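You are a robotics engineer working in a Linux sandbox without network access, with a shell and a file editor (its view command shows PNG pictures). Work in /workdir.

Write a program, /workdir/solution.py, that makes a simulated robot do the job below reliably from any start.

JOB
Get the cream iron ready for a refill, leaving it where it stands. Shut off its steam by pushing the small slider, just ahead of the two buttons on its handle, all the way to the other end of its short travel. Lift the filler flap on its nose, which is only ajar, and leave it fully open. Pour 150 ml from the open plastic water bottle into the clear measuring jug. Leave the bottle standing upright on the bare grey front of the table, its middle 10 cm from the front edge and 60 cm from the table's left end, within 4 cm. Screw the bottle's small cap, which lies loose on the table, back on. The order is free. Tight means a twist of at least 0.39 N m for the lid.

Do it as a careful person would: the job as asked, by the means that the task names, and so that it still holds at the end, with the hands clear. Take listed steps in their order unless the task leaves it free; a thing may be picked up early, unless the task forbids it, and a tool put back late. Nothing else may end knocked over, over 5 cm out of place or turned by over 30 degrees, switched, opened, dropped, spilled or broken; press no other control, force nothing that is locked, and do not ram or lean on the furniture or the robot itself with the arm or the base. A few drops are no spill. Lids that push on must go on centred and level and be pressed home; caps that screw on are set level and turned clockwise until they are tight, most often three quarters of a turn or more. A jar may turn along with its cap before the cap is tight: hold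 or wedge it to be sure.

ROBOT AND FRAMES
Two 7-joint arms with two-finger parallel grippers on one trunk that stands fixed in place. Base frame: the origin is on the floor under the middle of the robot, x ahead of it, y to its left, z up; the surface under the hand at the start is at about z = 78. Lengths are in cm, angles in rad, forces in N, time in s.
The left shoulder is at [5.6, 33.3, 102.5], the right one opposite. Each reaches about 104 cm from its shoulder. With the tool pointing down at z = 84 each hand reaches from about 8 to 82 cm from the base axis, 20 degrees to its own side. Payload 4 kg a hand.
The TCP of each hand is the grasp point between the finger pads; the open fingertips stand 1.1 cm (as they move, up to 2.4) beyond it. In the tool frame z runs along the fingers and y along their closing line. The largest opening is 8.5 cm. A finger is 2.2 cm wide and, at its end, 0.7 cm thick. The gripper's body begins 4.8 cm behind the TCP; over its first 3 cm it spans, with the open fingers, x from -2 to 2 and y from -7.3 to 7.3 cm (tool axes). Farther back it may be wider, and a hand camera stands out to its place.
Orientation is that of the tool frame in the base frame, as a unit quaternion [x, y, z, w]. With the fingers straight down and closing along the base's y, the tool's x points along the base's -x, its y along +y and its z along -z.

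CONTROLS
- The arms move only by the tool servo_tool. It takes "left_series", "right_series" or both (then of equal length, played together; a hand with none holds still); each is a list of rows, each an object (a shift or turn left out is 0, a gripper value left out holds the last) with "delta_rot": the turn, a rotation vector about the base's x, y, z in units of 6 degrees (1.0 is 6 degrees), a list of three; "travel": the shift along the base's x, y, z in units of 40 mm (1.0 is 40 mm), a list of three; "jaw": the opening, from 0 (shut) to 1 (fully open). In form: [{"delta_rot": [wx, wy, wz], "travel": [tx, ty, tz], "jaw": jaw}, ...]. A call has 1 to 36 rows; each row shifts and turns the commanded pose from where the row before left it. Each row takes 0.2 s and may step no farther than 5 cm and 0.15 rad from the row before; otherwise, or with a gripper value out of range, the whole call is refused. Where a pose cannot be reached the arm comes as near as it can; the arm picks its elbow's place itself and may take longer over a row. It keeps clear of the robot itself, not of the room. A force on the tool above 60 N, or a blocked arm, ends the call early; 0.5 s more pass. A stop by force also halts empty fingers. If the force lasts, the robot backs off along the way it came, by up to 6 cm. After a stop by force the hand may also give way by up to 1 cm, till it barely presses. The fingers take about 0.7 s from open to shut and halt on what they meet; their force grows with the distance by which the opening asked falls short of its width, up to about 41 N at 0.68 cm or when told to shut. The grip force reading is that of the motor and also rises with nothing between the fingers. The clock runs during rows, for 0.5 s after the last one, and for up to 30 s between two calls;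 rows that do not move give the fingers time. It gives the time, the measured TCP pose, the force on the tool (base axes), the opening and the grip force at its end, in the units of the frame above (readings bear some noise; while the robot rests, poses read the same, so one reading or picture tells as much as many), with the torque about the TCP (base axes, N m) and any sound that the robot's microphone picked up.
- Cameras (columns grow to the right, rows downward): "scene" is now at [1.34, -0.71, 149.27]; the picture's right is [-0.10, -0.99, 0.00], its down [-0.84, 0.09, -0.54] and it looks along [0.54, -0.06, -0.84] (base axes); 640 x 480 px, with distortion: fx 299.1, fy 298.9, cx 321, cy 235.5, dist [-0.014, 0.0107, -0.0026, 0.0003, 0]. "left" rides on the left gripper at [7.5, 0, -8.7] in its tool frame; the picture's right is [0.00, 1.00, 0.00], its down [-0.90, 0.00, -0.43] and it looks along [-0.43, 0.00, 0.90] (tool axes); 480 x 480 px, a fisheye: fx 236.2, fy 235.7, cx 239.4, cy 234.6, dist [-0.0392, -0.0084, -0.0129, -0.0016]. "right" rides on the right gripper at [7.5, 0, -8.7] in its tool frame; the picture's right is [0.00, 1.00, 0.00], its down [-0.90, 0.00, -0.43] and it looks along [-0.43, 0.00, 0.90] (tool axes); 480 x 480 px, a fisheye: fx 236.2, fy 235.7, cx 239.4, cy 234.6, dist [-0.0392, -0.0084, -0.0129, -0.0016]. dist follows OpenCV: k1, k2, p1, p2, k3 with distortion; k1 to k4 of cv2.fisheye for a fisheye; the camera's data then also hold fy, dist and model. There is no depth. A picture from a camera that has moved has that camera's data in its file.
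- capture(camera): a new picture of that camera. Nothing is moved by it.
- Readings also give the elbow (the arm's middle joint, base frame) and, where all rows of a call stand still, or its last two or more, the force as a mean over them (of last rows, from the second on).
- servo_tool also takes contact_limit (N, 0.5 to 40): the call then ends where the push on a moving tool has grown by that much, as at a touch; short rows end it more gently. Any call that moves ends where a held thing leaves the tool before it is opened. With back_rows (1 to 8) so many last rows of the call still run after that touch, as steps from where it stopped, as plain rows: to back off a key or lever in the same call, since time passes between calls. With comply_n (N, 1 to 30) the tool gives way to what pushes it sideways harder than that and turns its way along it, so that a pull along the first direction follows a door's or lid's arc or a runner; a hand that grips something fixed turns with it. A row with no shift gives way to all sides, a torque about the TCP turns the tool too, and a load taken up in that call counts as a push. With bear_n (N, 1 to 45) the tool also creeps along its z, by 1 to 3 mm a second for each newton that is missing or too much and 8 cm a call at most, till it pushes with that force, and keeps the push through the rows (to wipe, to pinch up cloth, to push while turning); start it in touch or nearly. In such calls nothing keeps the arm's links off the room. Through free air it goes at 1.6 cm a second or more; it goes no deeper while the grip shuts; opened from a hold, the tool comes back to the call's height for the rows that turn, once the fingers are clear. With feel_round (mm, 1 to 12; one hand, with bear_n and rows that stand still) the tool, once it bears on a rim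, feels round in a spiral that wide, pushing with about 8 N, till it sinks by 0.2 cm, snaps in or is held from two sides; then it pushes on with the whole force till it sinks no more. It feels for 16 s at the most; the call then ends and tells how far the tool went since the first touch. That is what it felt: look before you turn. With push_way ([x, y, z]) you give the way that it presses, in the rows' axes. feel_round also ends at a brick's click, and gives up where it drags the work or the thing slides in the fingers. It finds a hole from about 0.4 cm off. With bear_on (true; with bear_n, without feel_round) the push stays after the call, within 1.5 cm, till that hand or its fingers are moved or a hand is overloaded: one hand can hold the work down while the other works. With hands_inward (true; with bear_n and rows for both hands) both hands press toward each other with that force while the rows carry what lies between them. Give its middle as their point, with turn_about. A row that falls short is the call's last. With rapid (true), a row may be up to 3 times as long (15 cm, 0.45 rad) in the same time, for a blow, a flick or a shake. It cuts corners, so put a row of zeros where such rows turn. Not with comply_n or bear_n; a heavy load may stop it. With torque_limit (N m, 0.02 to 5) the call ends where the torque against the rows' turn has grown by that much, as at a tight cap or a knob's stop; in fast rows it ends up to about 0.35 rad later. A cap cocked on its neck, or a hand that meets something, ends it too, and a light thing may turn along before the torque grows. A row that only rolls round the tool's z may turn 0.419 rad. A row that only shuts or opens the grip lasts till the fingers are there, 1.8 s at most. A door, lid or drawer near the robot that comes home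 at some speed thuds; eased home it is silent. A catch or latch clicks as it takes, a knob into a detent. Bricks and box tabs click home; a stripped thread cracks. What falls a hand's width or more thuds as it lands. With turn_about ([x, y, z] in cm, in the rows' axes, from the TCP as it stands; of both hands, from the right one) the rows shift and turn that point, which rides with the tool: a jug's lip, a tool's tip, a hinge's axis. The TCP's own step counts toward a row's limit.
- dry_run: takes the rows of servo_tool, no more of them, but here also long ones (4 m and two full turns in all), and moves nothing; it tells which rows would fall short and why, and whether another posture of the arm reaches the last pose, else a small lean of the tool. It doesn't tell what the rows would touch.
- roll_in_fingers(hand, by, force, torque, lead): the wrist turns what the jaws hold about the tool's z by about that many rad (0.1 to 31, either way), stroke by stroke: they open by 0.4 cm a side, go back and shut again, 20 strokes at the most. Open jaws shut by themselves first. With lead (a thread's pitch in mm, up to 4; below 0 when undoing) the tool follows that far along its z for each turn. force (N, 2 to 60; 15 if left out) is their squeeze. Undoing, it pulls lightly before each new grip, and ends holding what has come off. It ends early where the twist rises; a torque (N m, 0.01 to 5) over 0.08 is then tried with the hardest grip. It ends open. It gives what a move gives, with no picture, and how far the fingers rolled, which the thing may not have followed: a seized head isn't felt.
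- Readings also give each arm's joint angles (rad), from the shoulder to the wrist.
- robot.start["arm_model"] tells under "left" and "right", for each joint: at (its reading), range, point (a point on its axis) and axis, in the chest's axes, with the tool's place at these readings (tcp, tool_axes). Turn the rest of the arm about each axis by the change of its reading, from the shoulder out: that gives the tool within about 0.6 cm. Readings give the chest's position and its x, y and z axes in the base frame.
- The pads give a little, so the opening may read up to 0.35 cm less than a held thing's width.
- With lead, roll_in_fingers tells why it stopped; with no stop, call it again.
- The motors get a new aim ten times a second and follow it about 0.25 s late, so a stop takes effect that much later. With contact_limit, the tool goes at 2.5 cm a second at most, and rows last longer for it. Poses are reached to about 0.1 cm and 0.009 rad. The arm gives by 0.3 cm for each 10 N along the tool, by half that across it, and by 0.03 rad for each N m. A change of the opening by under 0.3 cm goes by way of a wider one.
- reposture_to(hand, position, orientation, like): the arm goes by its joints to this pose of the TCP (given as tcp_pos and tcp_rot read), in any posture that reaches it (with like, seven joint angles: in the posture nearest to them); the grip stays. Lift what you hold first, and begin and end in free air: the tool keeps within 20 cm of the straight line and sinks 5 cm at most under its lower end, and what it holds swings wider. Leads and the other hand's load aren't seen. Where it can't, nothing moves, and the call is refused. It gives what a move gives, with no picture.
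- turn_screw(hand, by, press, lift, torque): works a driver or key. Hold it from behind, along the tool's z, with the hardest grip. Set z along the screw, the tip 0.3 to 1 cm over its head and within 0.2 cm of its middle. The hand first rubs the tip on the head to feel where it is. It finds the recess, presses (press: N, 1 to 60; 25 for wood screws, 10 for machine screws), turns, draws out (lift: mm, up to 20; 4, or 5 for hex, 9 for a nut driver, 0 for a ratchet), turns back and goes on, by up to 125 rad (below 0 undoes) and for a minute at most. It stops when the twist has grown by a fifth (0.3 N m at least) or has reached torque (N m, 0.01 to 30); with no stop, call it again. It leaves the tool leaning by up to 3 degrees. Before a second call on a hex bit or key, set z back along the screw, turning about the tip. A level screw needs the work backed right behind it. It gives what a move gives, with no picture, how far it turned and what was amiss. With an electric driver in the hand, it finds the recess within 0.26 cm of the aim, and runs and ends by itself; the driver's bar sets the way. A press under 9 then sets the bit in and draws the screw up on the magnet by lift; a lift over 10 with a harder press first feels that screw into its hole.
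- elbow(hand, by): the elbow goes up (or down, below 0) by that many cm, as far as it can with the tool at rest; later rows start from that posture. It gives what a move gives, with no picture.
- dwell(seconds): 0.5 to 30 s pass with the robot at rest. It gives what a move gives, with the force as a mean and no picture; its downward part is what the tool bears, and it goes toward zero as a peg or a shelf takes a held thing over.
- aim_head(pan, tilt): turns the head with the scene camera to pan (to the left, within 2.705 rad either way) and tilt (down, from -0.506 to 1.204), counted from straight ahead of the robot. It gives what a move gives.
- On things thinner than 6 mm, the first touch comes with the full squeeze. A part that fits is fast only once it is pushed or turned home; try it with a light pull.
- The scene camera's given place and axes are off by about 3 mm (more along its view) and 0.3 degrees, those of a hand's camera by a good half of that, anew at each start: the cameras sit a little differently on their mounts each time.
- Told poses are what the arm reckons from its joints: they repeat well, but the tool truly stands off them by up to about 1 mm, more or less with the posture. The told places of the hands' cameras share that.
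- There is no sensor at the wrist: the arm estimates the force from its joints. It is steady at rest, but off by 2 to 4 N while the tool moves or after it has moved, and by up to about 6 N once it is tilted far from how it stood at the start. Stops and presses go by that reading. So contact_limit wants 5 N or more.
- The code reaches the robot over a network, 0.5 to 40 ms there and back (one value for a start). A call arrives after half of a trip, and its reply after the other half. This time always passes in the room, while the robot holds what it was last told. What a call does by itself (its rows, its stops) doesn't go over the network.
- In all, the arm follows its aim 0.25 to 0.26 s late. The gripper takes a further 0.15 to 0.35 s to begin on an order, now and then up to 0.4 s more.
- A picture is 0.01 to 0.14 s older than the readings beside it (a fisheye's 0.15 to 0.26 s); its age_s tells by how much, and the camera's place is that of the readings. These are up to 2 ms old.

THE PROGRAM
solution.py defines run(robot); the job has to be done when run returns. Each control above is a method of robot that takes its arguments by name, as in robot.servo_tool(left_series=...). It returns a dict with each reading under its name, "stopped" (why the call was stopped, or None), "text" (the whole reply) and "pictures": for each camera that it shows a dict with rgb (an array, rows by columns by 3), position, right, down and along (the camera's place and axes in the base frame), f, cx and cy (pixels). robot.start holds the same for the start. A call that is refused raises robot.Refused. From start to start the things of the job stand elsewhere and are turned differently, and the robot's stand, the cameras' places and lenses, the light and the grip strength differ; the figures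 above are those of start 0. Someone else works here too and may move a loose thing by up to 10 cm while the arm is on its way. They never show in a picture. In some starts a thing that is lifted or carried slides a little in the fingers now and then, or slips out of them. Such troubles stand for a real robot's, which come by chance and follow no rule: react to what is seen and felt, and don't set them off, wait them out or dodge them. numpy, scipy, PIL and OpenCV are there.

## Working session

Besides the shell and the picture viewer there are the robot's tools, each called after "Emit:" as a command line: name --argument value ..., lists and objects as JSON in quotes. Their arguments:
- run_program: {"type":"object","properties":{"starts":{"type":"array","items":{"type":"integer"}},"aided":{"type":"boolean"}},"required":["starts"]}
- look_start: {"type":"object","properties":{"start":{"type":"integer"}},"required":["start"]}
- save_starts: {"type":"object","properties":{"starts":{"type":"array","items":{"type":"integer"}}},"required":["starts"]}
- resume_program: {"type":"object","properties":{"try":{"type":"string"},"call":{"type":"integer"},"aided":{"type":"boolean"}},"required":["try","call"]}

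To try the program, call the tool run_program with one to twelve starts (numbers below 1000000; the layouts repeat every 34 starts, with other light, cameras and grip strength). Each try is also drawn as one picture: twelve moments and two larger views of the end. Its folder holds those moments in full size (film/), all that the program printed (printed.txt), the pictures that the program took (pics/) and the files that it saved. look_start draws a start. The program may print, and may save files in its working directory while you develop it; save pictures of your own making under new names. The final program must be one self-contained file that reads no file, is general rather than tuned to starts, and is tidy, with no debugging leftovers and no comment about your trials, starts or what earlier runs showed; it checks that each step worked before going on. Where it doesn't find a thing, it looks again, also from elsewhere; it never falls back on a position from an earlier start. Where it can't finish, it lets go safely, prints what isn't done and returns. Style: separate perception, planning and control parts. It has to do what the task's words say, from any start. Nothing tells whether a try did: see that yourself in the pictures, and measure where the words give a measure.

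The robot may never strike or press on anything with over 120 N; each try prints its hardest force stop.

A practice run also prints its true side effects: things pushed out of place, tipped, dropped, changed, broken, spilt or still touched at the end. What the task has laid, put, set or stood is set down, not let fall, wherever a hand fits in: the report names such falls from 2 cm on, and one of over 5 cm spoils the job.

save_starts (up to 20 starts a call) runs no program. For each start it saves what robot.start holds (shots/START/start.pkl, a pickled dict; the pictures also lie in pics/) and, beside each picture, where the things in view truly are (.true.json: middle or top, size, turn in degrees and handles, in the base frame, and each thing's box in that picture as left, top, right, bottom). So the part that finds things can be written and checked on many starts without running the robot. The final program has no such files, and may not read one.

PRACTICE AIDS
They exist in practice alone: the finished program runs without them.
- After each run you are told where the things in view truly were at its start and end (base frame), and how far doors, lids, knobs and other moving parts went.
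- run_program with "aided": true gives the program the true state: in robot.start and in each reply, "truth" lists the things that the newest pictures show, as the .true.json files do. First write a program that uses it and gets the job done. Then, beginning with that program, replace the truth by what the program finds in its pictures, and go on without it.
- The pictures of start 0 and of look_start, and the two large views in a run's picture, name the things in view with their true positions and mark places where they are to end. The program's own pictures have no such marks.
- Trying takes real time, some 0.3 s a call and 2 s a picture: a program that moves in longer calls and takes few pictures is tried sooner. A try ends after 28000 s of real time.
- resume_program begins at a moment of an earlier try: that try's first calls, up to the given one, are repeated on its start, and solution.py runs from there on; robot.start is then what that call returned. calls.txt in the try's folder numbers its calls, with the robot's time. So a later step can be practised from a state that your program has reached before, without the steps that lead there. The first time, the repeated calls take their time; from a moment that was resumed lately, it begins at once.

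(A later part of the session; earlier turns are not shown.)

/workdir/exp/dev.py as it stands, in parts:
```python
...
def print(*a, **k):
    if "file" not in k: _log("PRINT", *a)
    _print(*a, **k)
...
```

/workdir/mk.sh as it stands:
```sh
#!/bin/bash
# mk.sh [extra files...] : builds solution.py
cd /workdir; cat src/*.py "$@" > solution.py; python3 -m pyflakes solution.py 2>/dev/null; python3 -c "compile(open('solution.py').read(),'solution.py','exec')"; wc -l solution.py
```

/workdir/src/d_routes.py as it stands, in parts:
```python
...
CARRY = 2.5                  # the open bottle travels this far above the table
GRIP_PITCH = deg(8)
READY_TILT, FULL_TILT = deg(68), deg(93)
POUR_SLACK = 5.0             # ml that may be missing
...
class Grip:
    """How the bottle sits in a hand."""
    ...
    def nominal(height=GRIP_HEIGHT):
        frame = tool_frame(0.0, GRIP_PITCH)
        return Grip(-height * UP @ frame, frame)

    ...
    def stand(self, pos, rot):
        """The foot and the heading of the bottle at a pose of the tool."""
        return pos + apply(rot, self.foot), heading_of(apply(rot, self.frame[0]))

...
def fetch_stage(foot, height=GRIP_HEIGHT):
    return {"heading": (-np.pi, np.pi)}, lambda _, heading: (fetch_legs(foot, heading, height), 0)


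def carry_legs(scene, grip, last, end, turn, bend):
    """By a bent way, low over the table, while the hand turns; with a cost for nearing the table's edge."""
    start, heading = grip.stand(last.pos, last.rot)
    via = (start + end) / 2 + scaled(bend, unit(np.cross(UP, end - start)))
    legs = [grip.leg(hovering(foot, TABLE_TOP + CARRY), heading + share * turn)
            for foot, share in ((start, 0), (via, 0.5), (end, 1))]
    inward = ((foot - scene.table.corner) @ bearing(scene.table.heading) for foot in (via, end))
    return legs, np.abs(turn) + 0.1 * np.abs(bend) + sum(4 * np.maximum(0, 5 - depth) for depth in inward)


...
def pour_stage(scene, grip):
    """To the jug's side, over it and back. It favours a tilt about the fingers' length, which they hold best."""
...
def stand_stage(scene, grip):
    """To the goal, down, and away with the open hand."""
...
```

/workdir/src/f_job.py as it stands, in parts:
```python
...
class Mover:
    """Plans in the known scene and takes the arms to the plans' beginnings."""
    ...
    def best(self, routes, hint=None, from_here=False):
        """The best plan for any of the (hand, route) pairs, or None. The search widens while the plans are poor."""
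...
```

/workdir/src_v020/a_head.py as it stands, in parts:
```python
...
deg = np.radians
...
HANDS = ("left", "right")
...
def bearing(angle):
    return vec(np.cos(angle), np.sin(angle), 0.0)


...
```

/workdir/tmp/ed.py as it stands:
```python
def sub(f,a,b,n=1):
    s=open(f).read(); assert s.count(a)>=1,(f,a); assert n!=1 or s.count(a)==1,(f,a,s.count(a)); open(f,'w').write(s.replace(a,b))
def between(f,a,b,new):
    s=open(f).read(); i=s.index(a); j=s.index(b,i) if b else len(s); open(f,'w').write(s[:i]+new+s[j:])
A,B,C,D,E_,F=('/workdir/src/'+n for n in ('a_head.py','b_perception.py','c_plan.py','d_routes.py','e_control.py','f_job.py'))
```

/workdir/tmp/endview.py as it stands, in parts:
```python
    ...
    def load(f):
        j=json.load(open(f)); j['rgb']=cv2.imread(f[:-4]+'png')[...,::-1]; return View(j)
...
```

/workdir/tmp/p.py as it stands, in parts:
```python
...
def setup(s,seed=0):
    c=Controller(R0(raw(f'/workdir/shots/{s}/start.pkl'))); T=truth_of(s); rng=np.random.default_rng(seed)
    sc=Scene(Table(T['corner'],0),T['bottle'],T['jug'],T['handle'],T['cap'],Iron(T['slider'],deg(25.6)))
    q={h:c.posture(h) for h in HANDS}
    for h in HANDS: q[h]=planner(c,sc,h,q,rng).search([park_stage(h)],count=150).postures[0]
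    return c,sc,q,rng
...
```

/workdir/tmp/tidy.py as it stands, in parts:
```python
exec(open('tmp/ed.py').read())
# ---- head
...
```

```bash
cd /workdir && python3 - <<'EOF'
exec(open('tmp/ed.py').read())
sub(D,'''    """By a bent way, low over the table, while the hand turns; with a cost for nearing the table's edge."""
''','''    """By a bent way, low over the table, while the hand turns. Places where the bottle could not stand cost much."""
''')
sub(D,'''    inward = ((foot - scene.table.corner) @ bearing(scene.table.heading) for foot in (via, end))
    return legs, np.abs(turn) + 0.1 * np.abs(bend) + sum(4 * np.maximum(0, 5 - depth) for depth in inward)
''','''    inward = (np.array([via, end]) - scene.table.corner) @ bearing(scene.table.heading)
    edge = 3 * np.maximum(0, EDGE_GAP + 2 - inward) + 25 * np.maximum(0, EDGE_GAP - inward) ** 2
    return legs, np.abs(turn) + 0.1 * np.abs(bend) + edge.sum(axis=0)
''')
sub(D,'''GRIP_PITCH = deg(8)
''','''EDGE_GAP = 4.5               # and keeps its middle this far from the front edge
GRIP_PITCH = deg(8)
''')
EOF
cat > tmp/t12.py <<'EOF'
exec(open('/workdir/tmp/p.py').read())
part=int(sys.argv[1])
for s in range(part,34,2):
    c,sc,q,rng=setup(s)
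    for h in HANDS: c.readings[h+'_joint angles']=q[h]
    mv=Mover(c,sc); t=time.process_time()
    route=[fetch_stage(sc.bottle),pour_stage(sc,Grip.nominal()),stand_stage(sc,Grip.nominal())]
    p=mv.best([(h,route) for h in HANDS])
    if p is None: print(s,'NONE',flush=True); continue
    G=Grip.nominal(); dep=[round(float(G.stand(l.pos,l.rot)[0][0]-sc.table.corner[0]),1) for l in p.parts[1][:3]+p.parts[2][1:2]]
    print(s,p.hand,round(p.cost),'depths',dep,'jug',round(sc.jug[0]-sc.table.corner[0],1),{k:round(float(v),2) for k,v in p.choice.items() if k in('heading','turn','way','apart')},f'{time.process_time()-t:.0f}s',flush=True)
EOF
export OMP_NUM_THREADS=1; (python3 tmp/t12.py 0 > tmp/t12a.txt 2>&1 & python3 tmp/t12.py 1 > tmp/t12b.txt 2>&1; wait); cat tmp/t12a.txt tmp/t12b.txt | sort -n
```

```text
0 left 72 depths [26.9, 18.6, 4.2, 8.5] jug 14.4 {'heading': -0.81, 'turn': -1.51, 'way': 1.48, 'apart': 15.24} 6s
1 left 68 depths [5.4, 22.4, 22.7, 21.8] jug 13.4 {'heading': -1.84, 'turn': 1.07, 'way': -1.46, 'apart': 15.01} 4s
2 left 43 depths [10.0, 15.5, 6.6, 8.2] jug 17.7 {'heading': -2.0, 'turn': -0.37, 'way': 1.53, 'apart': 16.5} 3s
3 left 62 depths [23.0, 10.3, 4.9, 8.6] jug 20.4 {'heading': -1.67, 'turn': 0.02, 'way': 1.5, 'apart': 15.57} 5s
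4 left 53 depths [23.4, 12.7, 23.2, 20.9] jug 11.6 {'heading': -1.68, 'turn': 0.78, 'way': -1.54, 'apart': 15.13} 6s
5 left 50 depths [14.6, 19.4, 24.7, 17.5] jug 9.8 {'heading': -1.62, 'turn': 0.4, 'way': -1.61, 'apart': 15.64} 5s
6 left 55 depths [14.3, 16.3, 24.4, 18.0] jug 12.4 {'heading': -1.34, 'turn': 0.42, 'way': -1.48, 'apart': 16.28} 5s
7 right 64 depths [7.1, 15.8, 25.7, 21.3] jug 10.7 {'heading': 1.88, 'turn': 0.09, 'way': 1.54, 'apart': 16.02} 14s
8 left 74 depths [23.0, 13.3, 4.3, 7.4] jug 18.4 {'heading': -1.91, 'turn': 0.11, 'way': 1.54, 'apart': 14.65} 6s
9 left 52 depths [24.1, 8.3, 6.1, 7.4] jug 18.4 {'heading': -2.09, 'turn': -0.06, 'way': 1.47, 'apart': 15.78} 5s
10 left 49 depths [25.1, 18.4, 5.4, 9.9] jug 21.5 {'heading': -1.6, 'turn': -0.25, 'way': 1.52, 'apart': 16.97} 6s
11 left 56 depths [24.7, 23.5, 23.3, 17.0] jug 8.1 {'heading': -1.05, 'turn': -0.33, 'way': -1.5, 'apart': 15.8} 18s
12 right 89 depths [15.0, 22.9, 25.6, 21.9] jug 13.9 {'heading': 1.38, 'turn': 0.71, 'way': 1.57, 'apart': 13.4} 18s
13 left 54 depths [25.0, 14.0, 24.6, 17.4] jug 12.6 {'heading': -1.58, 'turn': 0.72, 'way': -1.53, 'apart': 16.35} 5s
14 left 58 depths [20.8, 17.4, 23.9, 18.5] jug 13.1 {'heading': -1.63, 'turn': 0.82, 'way': -1.51, 'apart': 15.8} 4s
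15 left 48 depths [22.2, 18.0, 26.1, 18.8] jug 13.0 {'heading': -1.66, 'turn': 0.68, 'way': -1.58, 'apart': 15.78} 5s
16 left 44 depths [23.3, 13.2, 23.7, 17.9] jug 7.4 {'heading': -1.63, 'turn': 0.19, 'way': -1.52, 'apart': 16.61} 6s
17 left 129 depths [19.4, 19.0, 11.7, 12.6] jug 20.0 {'heading': -1.88, 'turn': -0.37, 'way': 1.23, 'apart': 15.92} 37s
18 right 73 depths [17.4, 11.7, 6.0, 17.0] jug 15.4 {'heading': 1.04, 'turn': -0.41, 'way': -1.55, 'apart': 15.53} 18s
19 left 49 depths [25.4, 13.6, 7.9, 7.0] jug 23.3 {'heading': -1.83, 'turn': 0.19, 'way': 1.53, 'apart': 15.44} 5s
20 left 185 depths [26.0, 23.0, 27.2, 19.4] jug 21.1 {'heading': -1.23, 'turn': 0.51, 'way': -1.24, 'apart': 16.16} 33s
21 left 51 depths [19.6, 16.8, 4.5, 9.3] jug 17.7 {'heading': -0.97, 'turn': -1.12, 'way': 1.52, 'apart': 15.63} 24s
22 left 87 depths [24.7, 13.6, 7.3, 15.9] jug 22.1 {'heading': -1.01, 'turn': -0.84, 'way': 1.34, 'apart': 17.0} 20s
23 left 43 depths [20.1, 18.6, 23.3, 17.8] jug 7.8 {'heading': -1.68, 'turn': 0.34, 'way': -1.5, 'apart': 16.18} 4s
24 left 85 depths [13.5, 30.0, 20.4, 15.9] jug 9.3 {'heading': -1.08, 'turn': 0.3, 'way': -1.53, 'apart': 16.53} 25s
25 left 79 depths [22.8, 25.1, 25.5, 21.2] jug 13.7 {'heading': -1.58, 'turn': 0.67, 'way': -1.45, 'apart': 16.67} 6s
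26 left 47 depths [20.4, 19.4, 24.5, 14.8] jug 13.6 {'heading': -1.56, 'turn': 0.77, 'way': -1.54, 'apart': 15.84} 7s
27 left 77 depths [25.5, 22.1, 25.5, 22.0] jug 15.7 {'heading': 0.49, 'turn': -1.17, 'way': -1.59, 'apart': 15.34} 23s
28 left 67 depths [20.2, 24.7, 24.8, 20.9] jug 10.9 {'heading': -0.93, 'turn': -0.4, 'way': -1.49, 'apart': 14.56} 22s
29 left 54 depths [25.9, 16.7, 4.9, 7.5] jug 16.8 {'heading': -0.82, 'turn': -1.36, 'way': 1.53, 'apart': 15.1} 6s
30 right 158 depths [3.5, 22.0, 24.8, 27.2] jug 7.9 {'heading': 2.02, 'turn': -0.17, 'way': 1.22, 'apart': 16.91} 34s
31 left 55 depths [18.1, 19.8, 27.2, 16.7] jug 19.7 {'heading': -1.83, 'turn': 1.23, 'way': -1.48, 'apart': 15.26} 6s
32 left 91 depths [12.6, 22.0, 6.5, 6.9] jug 19.7 {'heading': -1.01, 'turn': -0.85, 'way': 1.52, 'apart': 14.05} 45s
33 left 92 depths [16.6, 26.2, 24.5, 19.9] jug 14.4 {'heading': -1.05, 'turn': 0.21, 'way': -1.48, 'apart': 14.82} 35s
```

```bash
cd /workdir && ./mk.sh && awk 'length>120{print FILENAME":"FNR}' src/*.py; python3 tmp/lint.py | grep -v "^unused [a-z]* [a-z_]* [0-9]*$"; cp solution.py tmp/solution_v021.py; cp -r src src_v021
```

```text
1986 solution.py
undefined side top
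undefined y top
undefined z top
undefined t top
Controller set()
Mover set()
Eyes set()
Scene set()
Grip set()
Flow set()
ArmModel set()
View set()
Iron set()
Plan set()
consts differ []
```

Emit:
run_program --starts '[212,213,214,215,216,217,218,219,220,221,222,223]'

```text
start 212: the program ran to its end; ended at 340 s after 211 calls; force stops 0; side effects: none; picture: runs/021_start212/film.png
truly, at the start (base frame, cm): iron's filler flap middle [79.1, 3.9, 88.7], turned to 20.0 degrees (shut 0.0, open 100.0); water bottle middle [45.0, 15.1, 88.6], turned 80.0 degrees; measuring jug middle [41.2, -25.6, 85.2], turned -58.0 degrees; bare front of the table top [37.0, -6.0, 78.0], turned -90.0 degrees; lid middle [34.0, 22.0, 78.6], turned -90.0 degrees; iron's spray button middle [72.6, -0.3, 91.7], slid to -0.0 (shut 0.0, open 0.3); iron's steam burst button middle [71.8, 1.5, 91.7], slid to -0.0 (shut 0.0, open 0.3); iron's heat dial middle [67.7, -1.5, 85.3], turned to 0.0 degrees (shut 0.0, open 270.0); steam iron middle [70.0, -0.4, 85.1], turned 26.0 degrees
truly, at the end (base frame, cm): iron's steam slider middle [75.9, 2.3, 91.2], slid to -0.0 (shut 0.0, open 0.8); iron's filler flap middle [78.7, 3.6, 92.2], turned to 100.0 degrees (shut 0.0, open 100.0); water bottle middle [32.0, 0.2, 88.6], turned 85.0 degrees; measuring jug middle [41.2, -25.6, 85.2], turned -58.0 degrees; bare front of the table top [37.0, -6.0, 78.0], turned -90.0 degrees
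truly, parts that move: iron's filler flap turns from 0 (shut) to 100 (open) degrees: 20 at the start, 19.7 to 100 on the way, 100 at the end; iron's spray button slides from 0 (shut) to 3 (open) mm: -0 at the start, -0 to -0 on the way, -0 at the end; iron's steam burst button slides from 0 (shut) to 3 (open) mm: -0 at the start, -0 to -0 on the way, -0 at the end; iron's heat dial turns from 0 (shut) to 270 (open) degrees: 0 at the start, 0 to 0 on the way, 0 at the end; iron's steam slider slides from 0 (shut) to 8 (open) mm: 8 at the start, -0 to 8 on the way, -0 at the end
Poured about 149 ml.
The job is done.

start 213: the program ran to its end; ended at 421 s after 256 calls; force stops 0; side effects: none; picture: runs/021_start213/film.png
truly, at the start (base frame, cm): iron's filler flap middle [79.1, -1.1, 88.7], turned to 20.0 degrees (shut 0.0, open 100.0); water bottle middle [46.1, 6.9, 88.6], turned 117.0 degrees; measuring jug middle [41.9, -28.9, 85.2], turned -5.0 degrees; bare front of the table top [37.0, -11.0, 78.0], turned -90.0 degrees; lid middle [34.0, 17.0, 78.6], turned -90.0 degrees; iron's steam burst button middle [71.8, -3.5, 91.7], slid to -0.0 (shut 0.0, open 0.3); iron's spray button middle [72.6, -5.3, 91.7], slid to -0.0 (shut 0.0, open 0.3); iron's heat dial middle [67.7, -6.5, 85.3], turned to 0.0 degrees (shut 0.0, open 270.0); steam iron middle [70.0, -5.5, 85.1], turned 26.0 degrees; dress's turned-over shoulder flap middle [59.0, 35.7, 78.5], its own corners [[56.6, 37.9, 78.5], [57.6, 33.0, 78.4], [61.3, 33.2, 78.2], [59.8, 38.9, 78.2]], 100% lying open; dress's near shoulder ruffle middle [66.1, 27.9, 78.7], its own corners [[58.4, 31.0, 78.4], [62.8, 26.4, 78.2], [71.8, 23.2, 78.2], [67.9, 30.5, 78.4]], 100% lying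 open
truly, at the end (base frame, cm): iron's steam slider middle [75.8, -2.6, 91.2], slid to -0.0 (shut 0.0, open 0.8); iron's filler flap middle [78.5, -1.3, 92.2], turned to 100.0 degrees (shut 0.0, open 100.0); water bottle middle [31.9, -4.6, 88.6], turned 114.0 degrees; measuring jug middle [41.9, -28.9, 85.2], turned -5.0 degrees; bare front of the table top [37.0, -11.0, 78.0], turned -90.0 degrees; lid middle [31.9, -4.6, 99.0], turned 4.0 degrees
truly, parts that move: iron's filler flap turns from 0 (shut) to 100 (open) degrees: 20 at the start, 19.7 to 100 on the way, 100 at the end; iron's steam burst button slides from 0 (shut) to 3 (open) mm: -0 at the start, -0 to -0 on the way, -0 at the end; iron's spray button slides from 0 (shut) to 3 (open) mm: -0 at the start, -0 to -0 on the way, -0 at the end; iron's heat dial turns from 0 (shut) to 270 (open) degrees: 0 at the start, 0 to 0 on the way, 0 at the end; iron's steam slider slides from 0 (shut) to 8 (open) mm: 8 at the start, -0 to 8 on the way, -0 at the end
Poured about 149 ml.
While screwing the cap on: the cap does not sit level between the fingers.
The job is done.

start 214: the program ran to its end; ended at 367 s after 219 calls; force stops 0; side effects: none; picture: runs/021_start214/film.png
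truly, at the start (base frame, cm): iron's filler flap middle [79.1, 8.9, 88.7], turned to 20.0 degrees (shut 0.0, open 100.0); water bottle middle [47.1, 25.5, 88.6], turned -4.0 degrees; measuring jug middle [42.6, -25.5, 85.2], turned -126.0 degrees; bare front of the table top [37.0, -1.0, 78.0], turned -90.0 degrees; lid middle [34.0, 27.0, 78.6], turned -90.0 degrees; iron's steam burst button middle [71.8, 6.5, 91.7], slid to -0.0 (shut 0.0, open 0.3); iron's spray button middle [72.6, 4.7, 91.7], slid to -0.0 (shut 0.0, open 0.3); iron's heat dial middle [67.7, 3.5, 85.3], turned to 0.0 degrees (shut 0.0, open 270.0)
truly, at the end (base frame, cm): iron's steam slider middle [75.8, 7.3, 91.2], slid to -0.0 (shut 0.0, open 0.8); iron's filler flap middle [78.6, 8.6, 92.2], turned to 100.0 degrees (shut 0.0, open 100.0); water bottle middle [31.5, 5.2, 88.6], turned -31.0 degrees; measuring jug middle [42.6, -25.5, 85.2], turned -126.0 degrees; bare front of the table top [37.0, -1.0, 78.0], turned -90.0 degrees; lid middle [31.5, 5.2, 99.0], turned 1.0 degrees
truly, parts that move: iron's filler flap turns from 0 (shut) to 100 (open) degrees: 20 at the start, 19.8 to 100 on the way, 100 at the end; iron's steam burst button slides from 0 (shut) to 3 (open) mm: -0 at the start, -0 to -0 on the way, -0 at the end; iron's spray button slides from 0 (shut) to 3 (open) mm: -0 at the start, -0 to -0 on the way, -0 at the end; iron's heat dial turns from 0 (shut) to 270 (open) degrees: 0 at the start, 0 to 0 on the way, 0 at the end; iron's steam slider slides from 0 (shut) to 8 (open) mm: 8 at the start, -0 to 8 on the way, -0 at the end
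Poured about 150 ml.
The job is done.

start 215: the program ran to its end; ended at 376 s after 217 calls; force stops 0; side effects: none; picture: runs/021_start215/film.png
truly, at the start (base frame, cm): iron's filler flap middle [79.1, 3.9, 88.7], turned to 20.0 degrees (shut 0.0, open 100.0); water bottle middle [46.7, 28.2, 88.6], turned -13.0 degrees; measuring jug middle [31.5, -40.1, 85.2], turned -21.0 degrees; bare front of the table top [37.0, -6.0, 78.0], turned -90.0 degrees; lid middle [34.0, 22.0, 78.6], turned -90.0 degrees
truly, at the end (base frame, cm): iron's steam slider middle [76.2, 2.5, 91.2], slid to -0.0 (shut 0.0, open 0.8); iron's filler flap middle [79.0, 3.9, 92.2], turned to 100.0 degrees (shut 0.0, open 100.0); water bottle middle [31.7, -0.8, 88.6], turned -63.0 degrees; measuring jug middle [31.5, -40.1, 85.2], turned -21.0 degrees; bare front of the table top [37.0, -6.0, 78.0], turned -90.0 degrees
truly, parts that move: iron's filler flap turns from 0 (shut) to 100 (open) degrees: 20 at the start, 19.4 to 100 on the way, 100 at the end; iron's steam slider slides from 0 (shut) to 8 (open) mm: 8 at the start, -0 to 8 on the way, -0 at the end; iron's heat dial turns from 0 (shut) to 270 (open) degrees: 0 at the start, 0 to 0 on the way, 0 at the end; iron's steam burst button slides from 0 (shut) to 3 (open) mm: -0 at the start, -0 to -0 on the way, -0 at the end; iron's spray button slides from 0 (shut) to 3 (open) mm: -0 at the start, -0 to -0 on the way, -0 at the end
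Poured about 147 ml.
The job is done.

start 216: the program ran to its end; ended at 327 s after 199 calls; force stops 0; side effects: none; picture: runs/021_start216/film.png
truly, at the start (base frame, cm): iron's filler flap middle [79.1, 3.9, 88.7], turned to 20.0 degrees (shut 0.0, open 100.0); water bottle middle [37.0, 31.0, 88.6], turned -173.0 degrees; measuring jug middle [36.9, -34.1, 85.2], turned -46.0 degrees; bare front of the table top [37.0, -6.0, 78.0], turned -90.0 degrees; iron's steam burst button middle [71.8, 1.5, 91.7], slid to -0.0 (shut 0.0, open 0.3); iron's spray button middle [72.6, -0.3, 91.7], slid to -0.0 (shut 0.0, open 0.3); iron's heat dial middle [67.7, -1.5, 85.3], turned to 0.0 degrees (shut 0.0, open 270.0); lid middle [34.0, 22.0, 78.6], turned -90.0 degrees; steam iron middle [70.0, -0.4, 85.1], turned 26.0 degrees
truly, at the end (base frame, cm): iron's steam slider middle [75.9, 2.3, 91.2], slid to -0.0 (shut 0.0, open 0.8); iron's filler flap middle [78.7, 3.6, 92.2], turned to 100.0 degrees (shut 0.0, open 100.0); water bottle middle [31.4, 0.2, 88.6], turned -125.0 degrees; measuring jug middle [36.9, -34.1, 85.2], turned -46.0 degrees; bare front of the table top [37.0, -6.0, 78.0], turned -90.0 degrees
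truly, parts that move: iron's filler flap turns from 0 (shut) to 100 (open) degrees: 20 at the start, 19.7 to 100 on the way, 100 at the end; iron's steam burst button slides from 0 (shut) to 3 (open) mm: -0 at the start, -0 to -0 on the way, -0 at the end; iron's spray button slides from 0 (shut) to 3 (open) mm: -0 at the start, -0 to -0 on the way, -0 at the end; iron's heat dial turns from 0 (shut) to 270 (open) degrees: 0 at the start, 0 to 0 on the way, 0 at the end; iron's steam slider slides from 0 (shut) to 8 (open) mm: 8 at the start, -0 to 8 on the way, -0 at the end
Poured about 147 ml.
The job is done.

start 217: the program ran to its end; ended at 324 s after 199 calls; force stops 0; side effects: none; picture: runs/021_start217/film.png
truly, at the start (base frame, cm): iron's filler flap middle [79.1, 3.9, 88.7], turned to 20.0 degrees (shut 0.0, open 100.0); water bottle middle [47.0, 2.7, 88.6], turned 163.0 degrees; measuring jug middle [33.2, -40.0, 85.2], turned -165.0 degrees; bare front of the table top [37.0, -6.0, 78.0], turned -90.0 degrees; lid middle [34.0, 22.0, 78.6], turned -90.0 degrees; iron's steam burst button middle [71.8, 1.5, 91.7], slid to -0.0 (shut 0.0, open 0.3); iron's spray button middle [72.6, -0.3, 91.7], slid to -0.0 (shut 0.0, open 0.3); iron's heat dial middle [67.7, -1.5, 85.3], turned to 0.0 degrees (shut 0.0, open 270.0); steam iron middle [70.0, -0.4, 85.1], turned 26.0 degrees
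truly, at the end (base frame, cm): iron's steam slider middle [75.8, 2.3, 91.2], slid to -0.0 (shut 0.0, open 0.8); iron's filler flap middle [78.5, 3.6, 92.1], turned to 100.0 degrees (shut 0.0, open 100.0); water bottle middle [31.1, 0.3, 88.6], turned 166.0 degrees; measuring jug middle [33.2, -40.0, 85.2], turned -165.0 degrees; bare front of the table top [37.0, -6.0, 78.0], turned -90.0 degrees
truly, parts that move: iron's filler flap turns from 0 (shut) to 100 (open) degrees: 20 at the start, 19.8 to 100 on the way, 100 at the end; iron's steam burst button slides from 0 (shut) to 3 (open) mm: -0 at the start, -0 to -0 on the way, -0 at the end; iron's spray button slides from 0 (shut) to 3 (open) mm: -0 at the start, -0 to -0 on the way, -0 at the end; iron's heat dial turns from 0 (shut) to 270 (open) degrees: 0 at the start, 0 to 0 on the way, 0 at the end; iron's steam slider slides from 0 (shut) to 8 (open) mm: 8 at the start, -0 to 8 on the way, -0 at the end
Poured about 146 ml.
The job is done.

start 218: the program ran to its end; ended at 341 s after 203 calls; force stops 0; side effects: none; picture: runs/021_start218/film.png
truly, at the start (base frame, cm): iron's steam slider middle [75.1, 7.0, 91.5], slid to 0.8 (shut 0.0, open 0.8); iron's filler flap middle [79.1, 8.9, 88.7], turned to 20.0 degrees (shut 0.0, open 100.0); water bottle middle [42.8, 3.6, 88.6], turned 89.0 degrees; measuring jug middle [36.6, -26.6, 85.2], turned 9.0 degrees; bare front of the table top [37.0, -1.0, 78.0], turned -90.0 degrees; lid middle [34.0, 27.0, 78.6], turned -90.0 degrees; iron's steam burst button middle [71.8, 6.5, 91.7], slid to -0.0 (shut 0.0, open 0.3); iron's spray button middle [72.6, 4.7, 91.7], slid to -0.0 (shut 0.0, open 0.3); iron's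 heat dial middle [67.7, 3.5, 85.3], turned to 0.0 degrees (shut 0.0, open 270.0); steam iron middle [70.0, 4.5, 85.1], turned 26.0 degrees
truly, at the end (base frame, cm): iron's steam slider middle [75.9, 7.3, 91.2], slid to -0.0 (shut 0.0, open 0.8); iron's filler flap middle [78.6, 8.6, 92.2], turned to 100.0 degrees (shut 0.0, open 100.0); water bottle middle [32.4, 4.9, 88.6], turned 104.0 degrees; measuring jug middle [36.6, -26.6, 85.2], turned 9.0 degrees; bare front of the table top [37.0, -1.0, 78.0], turned -90.0 degrees; lid middle [32.4, 4.9, 99.0], turned 0.0 degrees
truly, parts that move: iron's steam slider slides from 0 (shut) to 8 (open) mm: 8 at the start, -0 to 8 on the way, -0 at the end; iron's filler flap turns from 0 (shut) to 100 (open) degrees: 20 at the start, 19.7 to 100 on the way, 100 at the end; iron's steam burst button slides from 0 (shut) to 3 (open) mm: -0 at the start, -0 to -0 on the way, -0 at the end; iron's spray button slides from 0 (shut) to 3 (open) mm: -0 at the start, -0 to -0 on the way, -0 at the end; iron's heat dial turns from 0 (shut) to 270 (open) degrees: 0 at the start, 0 to 0 on the way, 0 at the end
Poured about 151 ml.
The job is done.

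start 219: the program ran to its end; ended at 326 s after 203 calls; force stops 0; side effects: none; picture: runs/021_start219/film.png
truly, at the start (base frame, cm): iron's steam slider middle [75.1, 2.0, 91.5], slid to 0.8 (shut 0.0, open 0.8); iron's filler flap middle [79.1, 3.9, 88.7], turned to 20.0 degrees (shut 0.0, open 100.0); water bottle middle [44.2, 0.9, 88.6], turned -177.0 degrees; measuring jug middle [36.4, -29.7, 85.2], turned -16.0 degrees; bare front of the table top [37.0, -6.0, 78.0], turned -90.0 degrees; lid middle [34.0, 22.0, 78.6], turned -90.0 degrees; iron's heat dial middle [67.7, -1.5, 85.3], turned to 0.0 degrees (shut 0.0, open 270.0); iron's spray button middle [72.6, -0.3, 91.7], slid to -0.0 (shut 0.0, open 0.3); iron's steam burst button middle [71.8, 1.5, 91.7], slid to -0.0 (shut 0.0, open 0.3); dress's turned-over shoulder flap middle [59.0, 40.7, 78.5], its own corners [[56.6, 42.9, 78.5], [57.6, 38.0, 78.4], [61.3, 38.2, 78.2], [59.8, 43.9, 78.2]], 100% lying open; steam iron middle [70.0, -0.5, 85.1], turned 26.0 degrees; dress's near shoulder ruffle middle [66.1, 32.9, 78.7], its own corners [[58.4, 36.0, 78.4], [62.8, 31.4, 78.2], [71.8, 28.2, 78.2], [67.9, 35.5, 78.4]], 100% lying open
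truly, at the end (base frame, cm): iron's steam slider middle [75.9, 2.5, 91.1], slid to -0.0 (shut 0.0, open 0.8); iron's filler flap middle [78.7, 3.8, 92.1], turned to 100.0 degrees (shut 0.0, open 100.0); water bottle middle [31.7, 0.4, 88.6], turned -178.0 degrees; measuring jug middle [36.4, -29.7, 85.2], turned -16.0 degrees; bare front of the table top [37.0, -6.0, 78.0], turned -90.0 degrees
truly, parts that move: iron's steam slider slides from 0 (shut) to 8 (open) mm: 8 at the start, -0 to 8 on the way, -0 at the end; iron's filler flap turns from 0 (shut) to 100 (open) degrees: 20 at the start, 19.7 to 100 on the way, 100 at the end; iron's heat dial turns from 0 (shut) to 270 (open) degrees: 0 at the start, 0 to 0 on the way, 0 at the end; iron's spray button slides from 0 (shut) to 3 (open) mm: -0 at the start, -0 to -0 on the way, -0 at the end; iron's steam burst button slides from 0 (shut) to 3 (open) mm: -0 at the start, -0 to -0 on the way, -0 at the end
Poured about 146 ml.
The job is done.

start 220: the program ran to its end; ended at 329 s after 202 calls; force stops 0; side effects: none; picture: runs/021_start220/film.png
truly, at the start (base frame, cm): iron's filler flap middle [84.1, 3.9, 88.7], turned to 20.0 degrees (shut 0.0, open 100.0); water bottle middle [50.3, 17.5, 88.6], turned -125.0 degrees; measuring jug middle [35.1, -30.3, 85.2], turned -60.0 degrees; bare front of the table top [42.0, -6.0, 78.0], turned -90.0 degrees; lid middle [39.0, 22.0, 78.6], turned -90.0 degrees; iron's heat dial middle [72.7, -1.5, 85.3], turned to 0.0 degrees (shut 0.0, open 270.0); iron's spray button middle [77.6, -0.3, 91.7], slid to -0.0 (shut 0.0, open 0.3); iron's steam burst button middle [76.8, 1.5, 91.7], slid to -0.0 (shut 0.0, open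 0.3); steam iron middle [75.0, -0.5, 85.1], turned 26.0 degrees
truly, at the end (base frame, cm): iron's steam slider middle [80.9, 2.4, 91.2], slid to -0.0 (shut 0.0, open 0.8); iron's filler flap middle [83.7, 3.7, 92.2], turned to 100.0 degrees (shut 0.0, open 100.0); water bottle middle [36.1, -0.5, 88.6], turned -146.0 degrees; measuring jug middle [35.1, -30.3, 85.2], turned -60.0 degrees; bare front of the table top [42.0, -6.0, 78.0], turned -90.0 degrees
truly, parts that move: iron's filler flap turns from 0 (shut) to 100 (open) degrees: 20 at the start, 19.7 to 100 on the way, 100 at the end; iron's heat dial turns from 0 (shut) to 270 (open) degrees: 0 at the start, 0 to 0 on the way, 0 at the end; iron's spray button slides from 0 (shut) to 3 (open) mm: -0 at the start, -0 to -0 on the way, -0 at the end; iron's steam burst button slides from 0 (shut) to 3 (open) mm: -0 at the start, -0 to -0 on the way, -0 at the end; iron's steam slider slides from 0 (shut) to 8 (open) mm: 8 at the start, -0 to 8 on the way, -0 at the end
Poured about 149 ml.
The job is done.

start 221: the program ran to its end; ended at 361 s after 197 calls; force stops 0; side effects: none; picture: runs/021_start221/film.png
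truly, at the start (base frame, cm): iron's filler flap middle [79.1, 8.9, 88.7], turned to 20.0 degrees (shut 0.0, open 100.0); water bottle middle [41.4, 22.0, 88.6], turned 94.0 degrees; measuring jug middle [40.7, -20.8, 85.2], turned 150.0 degrees; bare front of the table top [37.0, -1.0, 78.0], turned -90.0 degrees; lid middle [34.0, 27.0, 78.6], turned -90.0 degrees; iron's steam burst button middle [71.8, 6.5, 91.7], slid to -0.0 (shut 0.0, open 0.3); iron's heat dial middle [67.7, 3.5, 85.3], turned to 0.0 degrees (shut 0.0, open 270.0); iron's spray button middle [72.6, 4.7, 91.7], slid to -0.0 (shut 0.0, open 0.3); steam iron middle [70.0, 4.5, 85.1], turned 26.0 degrees
truly, at the end (base frame, cm): iron's steam slider middle [75.9, 7.4, 91.2], slid to -0.0 (shut 0.0, open 0.8); iron's filler flap middle [78.7, 8.7, 92.2], turned to 100.0 degrees (shut 0.0, open 100.0); water bottle middle [32.3, 5.1, 88.6], turned 63.0 degrees; measuring jug middle [40.7, -20.8, 85.2], turned 150.0 degrees; bare front of the table top [37.0, -1.0, 78.0], turned -90.0 degrees; lid middle [32.3, 5.1, 99.0], turned -1.0 degrees
truly, parts that move: iron's filler flap turns from 0 (shut) to 100 (open) degrees: 20 at the start, 19.7 to 100 on the way, 100 at the end; iron's steam burst button slides from 0 (shut) to 3 (open) mm: -0 at the start, -0 to -0 on the way, -0 at the end; iron's heat dial turns from 0 (shut) to 270 (open) degrees: 0 at the start, 0 to 0 on the way, 0 at the end; iron's spray button slides from 0 (shut) to 3 (open) mm: -0 at the start, -0 to -0 on the way, -0 at the end; iron's steam slider slides from 0 (shut) to 8 (open) mm: 8 at the start, -0 to 8 on the way, -0 at the end
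Poured about 149 ml.
The job is done.

start 222: the program ran to its end; ended at 406 s after 249 calls; force stops 0; side effects: none; picture: runs/021_start222/film.png
truly, at the start (base frame, cm): iron's filler flap middle [84.1, 3.9, 88.7], turned to 20.0 degrees (shut 0.0, open 100.0); water bottle middle [44.4, -22.2, 88.6], turned -76.0 degrees; measuring jug middle [43.4, -53.2, 85.2], turned 50.0 degrees; bare front of the table top [42.0, -6.0, 78.0], turned -90.0 degrees; lid middle [39.0, 22.0, 78.6], turned -90.0 degrees
truly, at the end (base frame, cm): iron's steam slider middle [80.9, 2.3, 91.2], slid to -0.0 (shut 0.0, open 0.8); iron's filler flap middle [83.7, 3.6, 92.2], turned to 100.0 degrees (shut 0.0, open 100.0); water bottle middle [36.4, 1.0, 88.6], turned -109.0 degrees; measuring jug middle [43.4, -53.2, 85.2], turned 50.0 degrees; bare front of the table top [42.0, -6.0, 78.0], turned -90.0 degrees
truly, parts that move: iron's filler flap turns from 0 (shut) to 100 (open) degrees: 20 at the start, 19.7 to 100 on the way, 100 at the end; iron's steam slider slides from 0 (shut) to 8 (open) mm: 8 at the start, -0 to 8 on the way, -0 at the end; iron's heat dial turns from 0 (shut) to 270 (open) degrees: 0 at the start, 0 to 0 on the way, 0 at the end; iron's spray button slides from 0 (shut) to 3 (open) mm: -0 at the start, -0 to -0 on the way, -0 at the end; iron's steam burst button slides from 0 (shut) to 3 (open) mm: -0 at the start, -0 to -0 on the way, -0 at the end
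While pouring the water: not found: the jug.
Poured about 152 ml.
The job is done.

start 223: the program ran to its end; ended at 357 s after 219 calls; force stops 0; side effects: none; picture: runs/021_start223/film.png
truly, at the start (base frame, cm): iron's filler flap middle [84.1, 3.9, 88.7], turned to 20.0 degrees (shut 0.0, open 100.0); water bottle middle [52.4, 11.8, 88.6], turned -86.0 degrees; measuring jug middle [50.1, -11.3, 85.2], turned 96.0 degrees; bare front of the table top [42.0, -6.0, 78.0], turned -90.0 degrees; lid middle [39.0, 22.0, 78.6], turned -90.0 degrees; iron's steam burst button middle [76.8, 1.5, 91.7], slid to -0.0 (shut 0.0, open 0.3); iron's heat dial middle [72.7, -1.5, 85.3], turned to 0.0 degrees (shut 0.0, open 270.0); iron's spray button middle [77.6, -0.3, 91.7], slid to -0.0 (shut 0.0, open 0.3); steam iron middle [75.0, -0.5, 85.1], turned 26.0 degrees
truly, at the end (base frame, cm): iron's steam slider middle [80.9, 2.3, 91.2], slid to -0.0 (shut 0.0, open 0.8); iron's filler flap middle [83.6, 3.7, 92.2], turned to 100.0 degrees (shut 0.0, open 100.0); water bottle middle [36.9, 0.9, 88.6], turned -111.0 degrees; measuring jug middle [50.1, -11.3, 85.2], turned 96.0 degrees; bare front of the table top [42.0, -6.0, 78.0], turned -90.0 degrees
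truly, parts that move: iron's filler flap turns from 0 (shut) to 100 (open) degrees: 20 at the start, 19.8 to 100 on the way, 100 at the end; iron's steam burst button slides from 0 (shut) to 3 (open) mm: -0 at the start, -0 to -0 on the way, -0 at the end; iron's heat dial turns from 0 (shut) to 270 (open) degrees: 0 at the start, 0 to 0 on the way, 0 at the end; iron's spray button slides from 0 (shut) to 3 (open) mm: -0 at the start, -0 to -0 on the way, -0 at the end; iron's steam slider slides from 0 (shut) to 8 (open) mm: 8 at the start, -0 to 8 on the way, -0 at the end
Poured about 150 ml.
The job is done.
```

```bash
cd /workdir; OMP_NUM_THREADS=1 python3 tmp/endview.py 021; python3 - <<'EOF'
import glob,json,numpy as np
for s,lo,hi in ((213,100,215),(222,10,110)):
    print(s)
    for f in sorted(glob.glob(f'/workdir/runs/021_start{s}/pics/*.json')):
        n=int(f.split('/')[-1][:3])
        if lo<=n<=hi: print('  ',f.split('/')[-1],np.round(json.load(open(f))['position'],1),end=';')
    print()
EOF
awk '{printf "%s:%s:%s ",$1,$2,substr($4,1,4)}' runs/021_start213/calls.txt | fold -w 200 | sed -n 7,14p
```

```text
213
   108_left.json [40.6 11.8 98.7];   118_right.json [ 27.   19.  114.9];   121_right.json [26.4 18.8 95.8];   126_right.json [26.6 18.8 92.2];   131_right.json [26.6 18.9 90.8];   139_left.json [ 47.9   8.6 118.7];   143_left.json [46.4  7.4 99.7];   146_left.json [37.9  0.4 98.2];   150_right.json [ 24.6  -2.8 114.6];   151_left.json [37.9  0.4 98.2];   155_right.json [ 24.4  -2.7 111.8];   156_left.json [37.9  0.4 98.2];   178_scene.json [  1.7   0.  149.6];   179_left.json [ 42.1  41.7 132.8];   180_right.json [ 42.1 -41.6 132.9];   184_right.json [ 41.6  18.9 114.8];   188_right.json [41.4 19.  95.8];   192_right.json [41.4 19.  92.3];   197_right.json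 [41.4 18.9 90.8];   205_left.json [ 44.1  12.2 118.7];   208_left.json [43.  10.6 99.7];   212_left.json [36.6  1.7 98.2];
222
   013_scene.json [  1.7  -0.  149.6];   014_left.json [ 42.2  41.5 132.8];   015_right.json [ 42.1 -41.6 132.9];   026_right.json [ 34.3 -39.9 118.8];   029_right.json [ 35.3 -38.1  98.8];   033_right.json [ 40.6 -28.7  97.3];   036_right.json [ 40.5 -28.8  97.3];   040_right.json [ 40.4 -28.9  99.5];   042_right.json [ 40.4 -28.9  99.5];   044_right.json [ 40.4 -28.9  99.5];   045_scene.json [  1.7  -0.  149.6];   046_left.json [ 42.2  41.6 132.8];   047_right.json [ 40.4 -28.9  99.5];   051_right.json [ 36.8 -39.5  99.6];   052_scene.json [  1.7  -0.  149.6];   053_left.json [ 42.2  41.5 132.8];   054_right.json [ 36.8 -39.5  99.6];   055_right.json [ 36.8 -39.5  99.6];   068_scene.json [  1.7  -0.  149.6];   069_left.json [ 42.2  41.6 132.8];   070_right.json [ 42.  -41.6 132.9];   078_left.json [ 45.8 -13.4 118.6];   081_left.json [ 45.4 -15.4  98.7];   085_left.json [ 43.4 -26.2  97.2];   088_left.json [ 43.4 -26.2  97.2];   092_left.json [ 43.4 -26.4  99.6];   094_left.json [ 43.4 -26.4  99.6];   096_left.json [ 43.4 -26.4  99.6];   097_scene.json [  1.7  -0.  149.6];   098_left.json [ 43.4 -26.4  99.6];   099_right.json [ 42.  -41.6 132.9];   102_left.json [ 37.7 -33.   99.7];   103_scene.json [  1.7  -0.  149.6];   104_left.json [ 37.7 -33.   99.7];   105_right.json [ 42.  -41.6 132.9];   108_left.json [ 33.6 -40.8  99.6];   109_scene.json [  1.7  -0.  149.6];   110_left.json [ 33.6 -40.8  99.6];
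apt 93:134.3:serv 94:136.9:repo 95:139.2:repo 96:144.4:repo 97:146.6:repo 98:148.7:repo 99:149.7:dwel 100:149.8:capt 101:152.3:serv 102:153.4:dwel 103:153.4:capt 104:154.8:serv 105:156.2:serv 106:157.
2:dwel 107:157.2:capt 108:159.0:serv 109:160.8:serv 110:162.2:serv 111:163.2:dwel 112:163.3:capt 113:164.7:serv 114:168.0:serv 115:169.9:serv 116:172.7:repo 117:175.2:repo 118:176.2:dwel 119:176.3:cap
t 120:179.1:serv 121:180.1:dwel 122:180.2:capt 123:183.2:serv 124:184.2:dwel 125:184.3:capt 126:186.2:serv 127:187.4:serv 128:188.4:dwel 129:188.5:capt 130:188.5:capt 131:190.6:serv 132:191.6:dwel 133
:191.6:capt 134:191.7:capt 135:193.7:serv 136:194.8:serv 137:198.2:serv 138:203.0:serv 139:205.6:repo 140:208.0:repo 141:209.9:serv 142:213.3:serv 143:214.6:serv 144:216.9:serv 145:218.1:serv 146:221.
8:serv 147:226.5:serv 148:229.2:repo 149:231.8:repo 150:233.1:serv 151:234.1:aim_ 152:235.2:dwel 153:235.2:capt 154:235.2:capt 155:235.3:capt 156:242.2:repo 157:244.8:repo 158:245.8:dwel 159:245.9:cap
t 160:248.4:serv 161:249.5:dwel 162:249.5:capt 163:250.9:serv 164:252.2:serv 165:253.3:dwel 166:253.3:capt 167:255.1:serv 168:256.4:serv 169:257.8:serv 170:258.8:dwel 171:258.9:capt 172:260.2:serv 173
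:263.6:serv 174:265.5:serv 175:268.5:repo 176:271.0:repo 177:272.1:dwel 178:272.1:capt 179:274.9:serv 180:276.0:dwel 181:276.0:capt 182:279.0:serv 183:280.1:dwel 184:280.1:capt 185:281.8:serv 186:282.
9:serv 187:284.0:dwel 188:284.0:capt 189:284.1:capt 190:286.1:serv 191:287.2:dwel 192:287.2:capt 193:287.2:capt 194:288.7:serv 195:291.2:serv 196:296.0:serv 197:299.6:serv 198:325.8:roll 199:327.9:ser
```

View /workdir/tmp/endview.png

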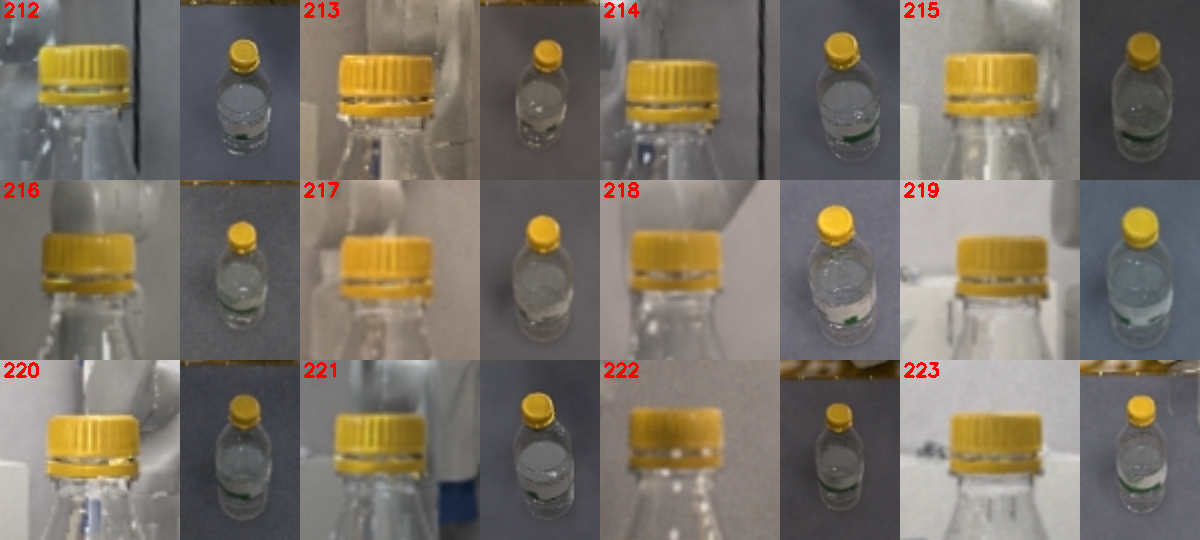

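```bash
cd /workdir && python3 - <<'EOF'
import cv2,numpy as np
def im(s,n): 
    i=cv2.imread(f'runs/021_start{s}/pics/{n}.png'); i=cv2.resize(i,(int(i.shape[1]*400/i.shape[0]),400)); cv2.putText(i,f'{s} {n}',(5,20),0,0.6,(0,0,255),2); return i
r1=np.hstack([im(213,n) for n in ('131_right','155_right','156_left')]); r2=np.hstack([im(222,n) for n in ('052_scene','053_left','054_right')])
w=max(r1.shape[1],r2.shape[1]); cv2.imwrite('tmp/retry.png',np.vstack([np.pad(r,((0,0),(0,w-r.shape[1]),(0,0))) for r in (r1,r2)]))
EOF
```

```text
(no output)
```

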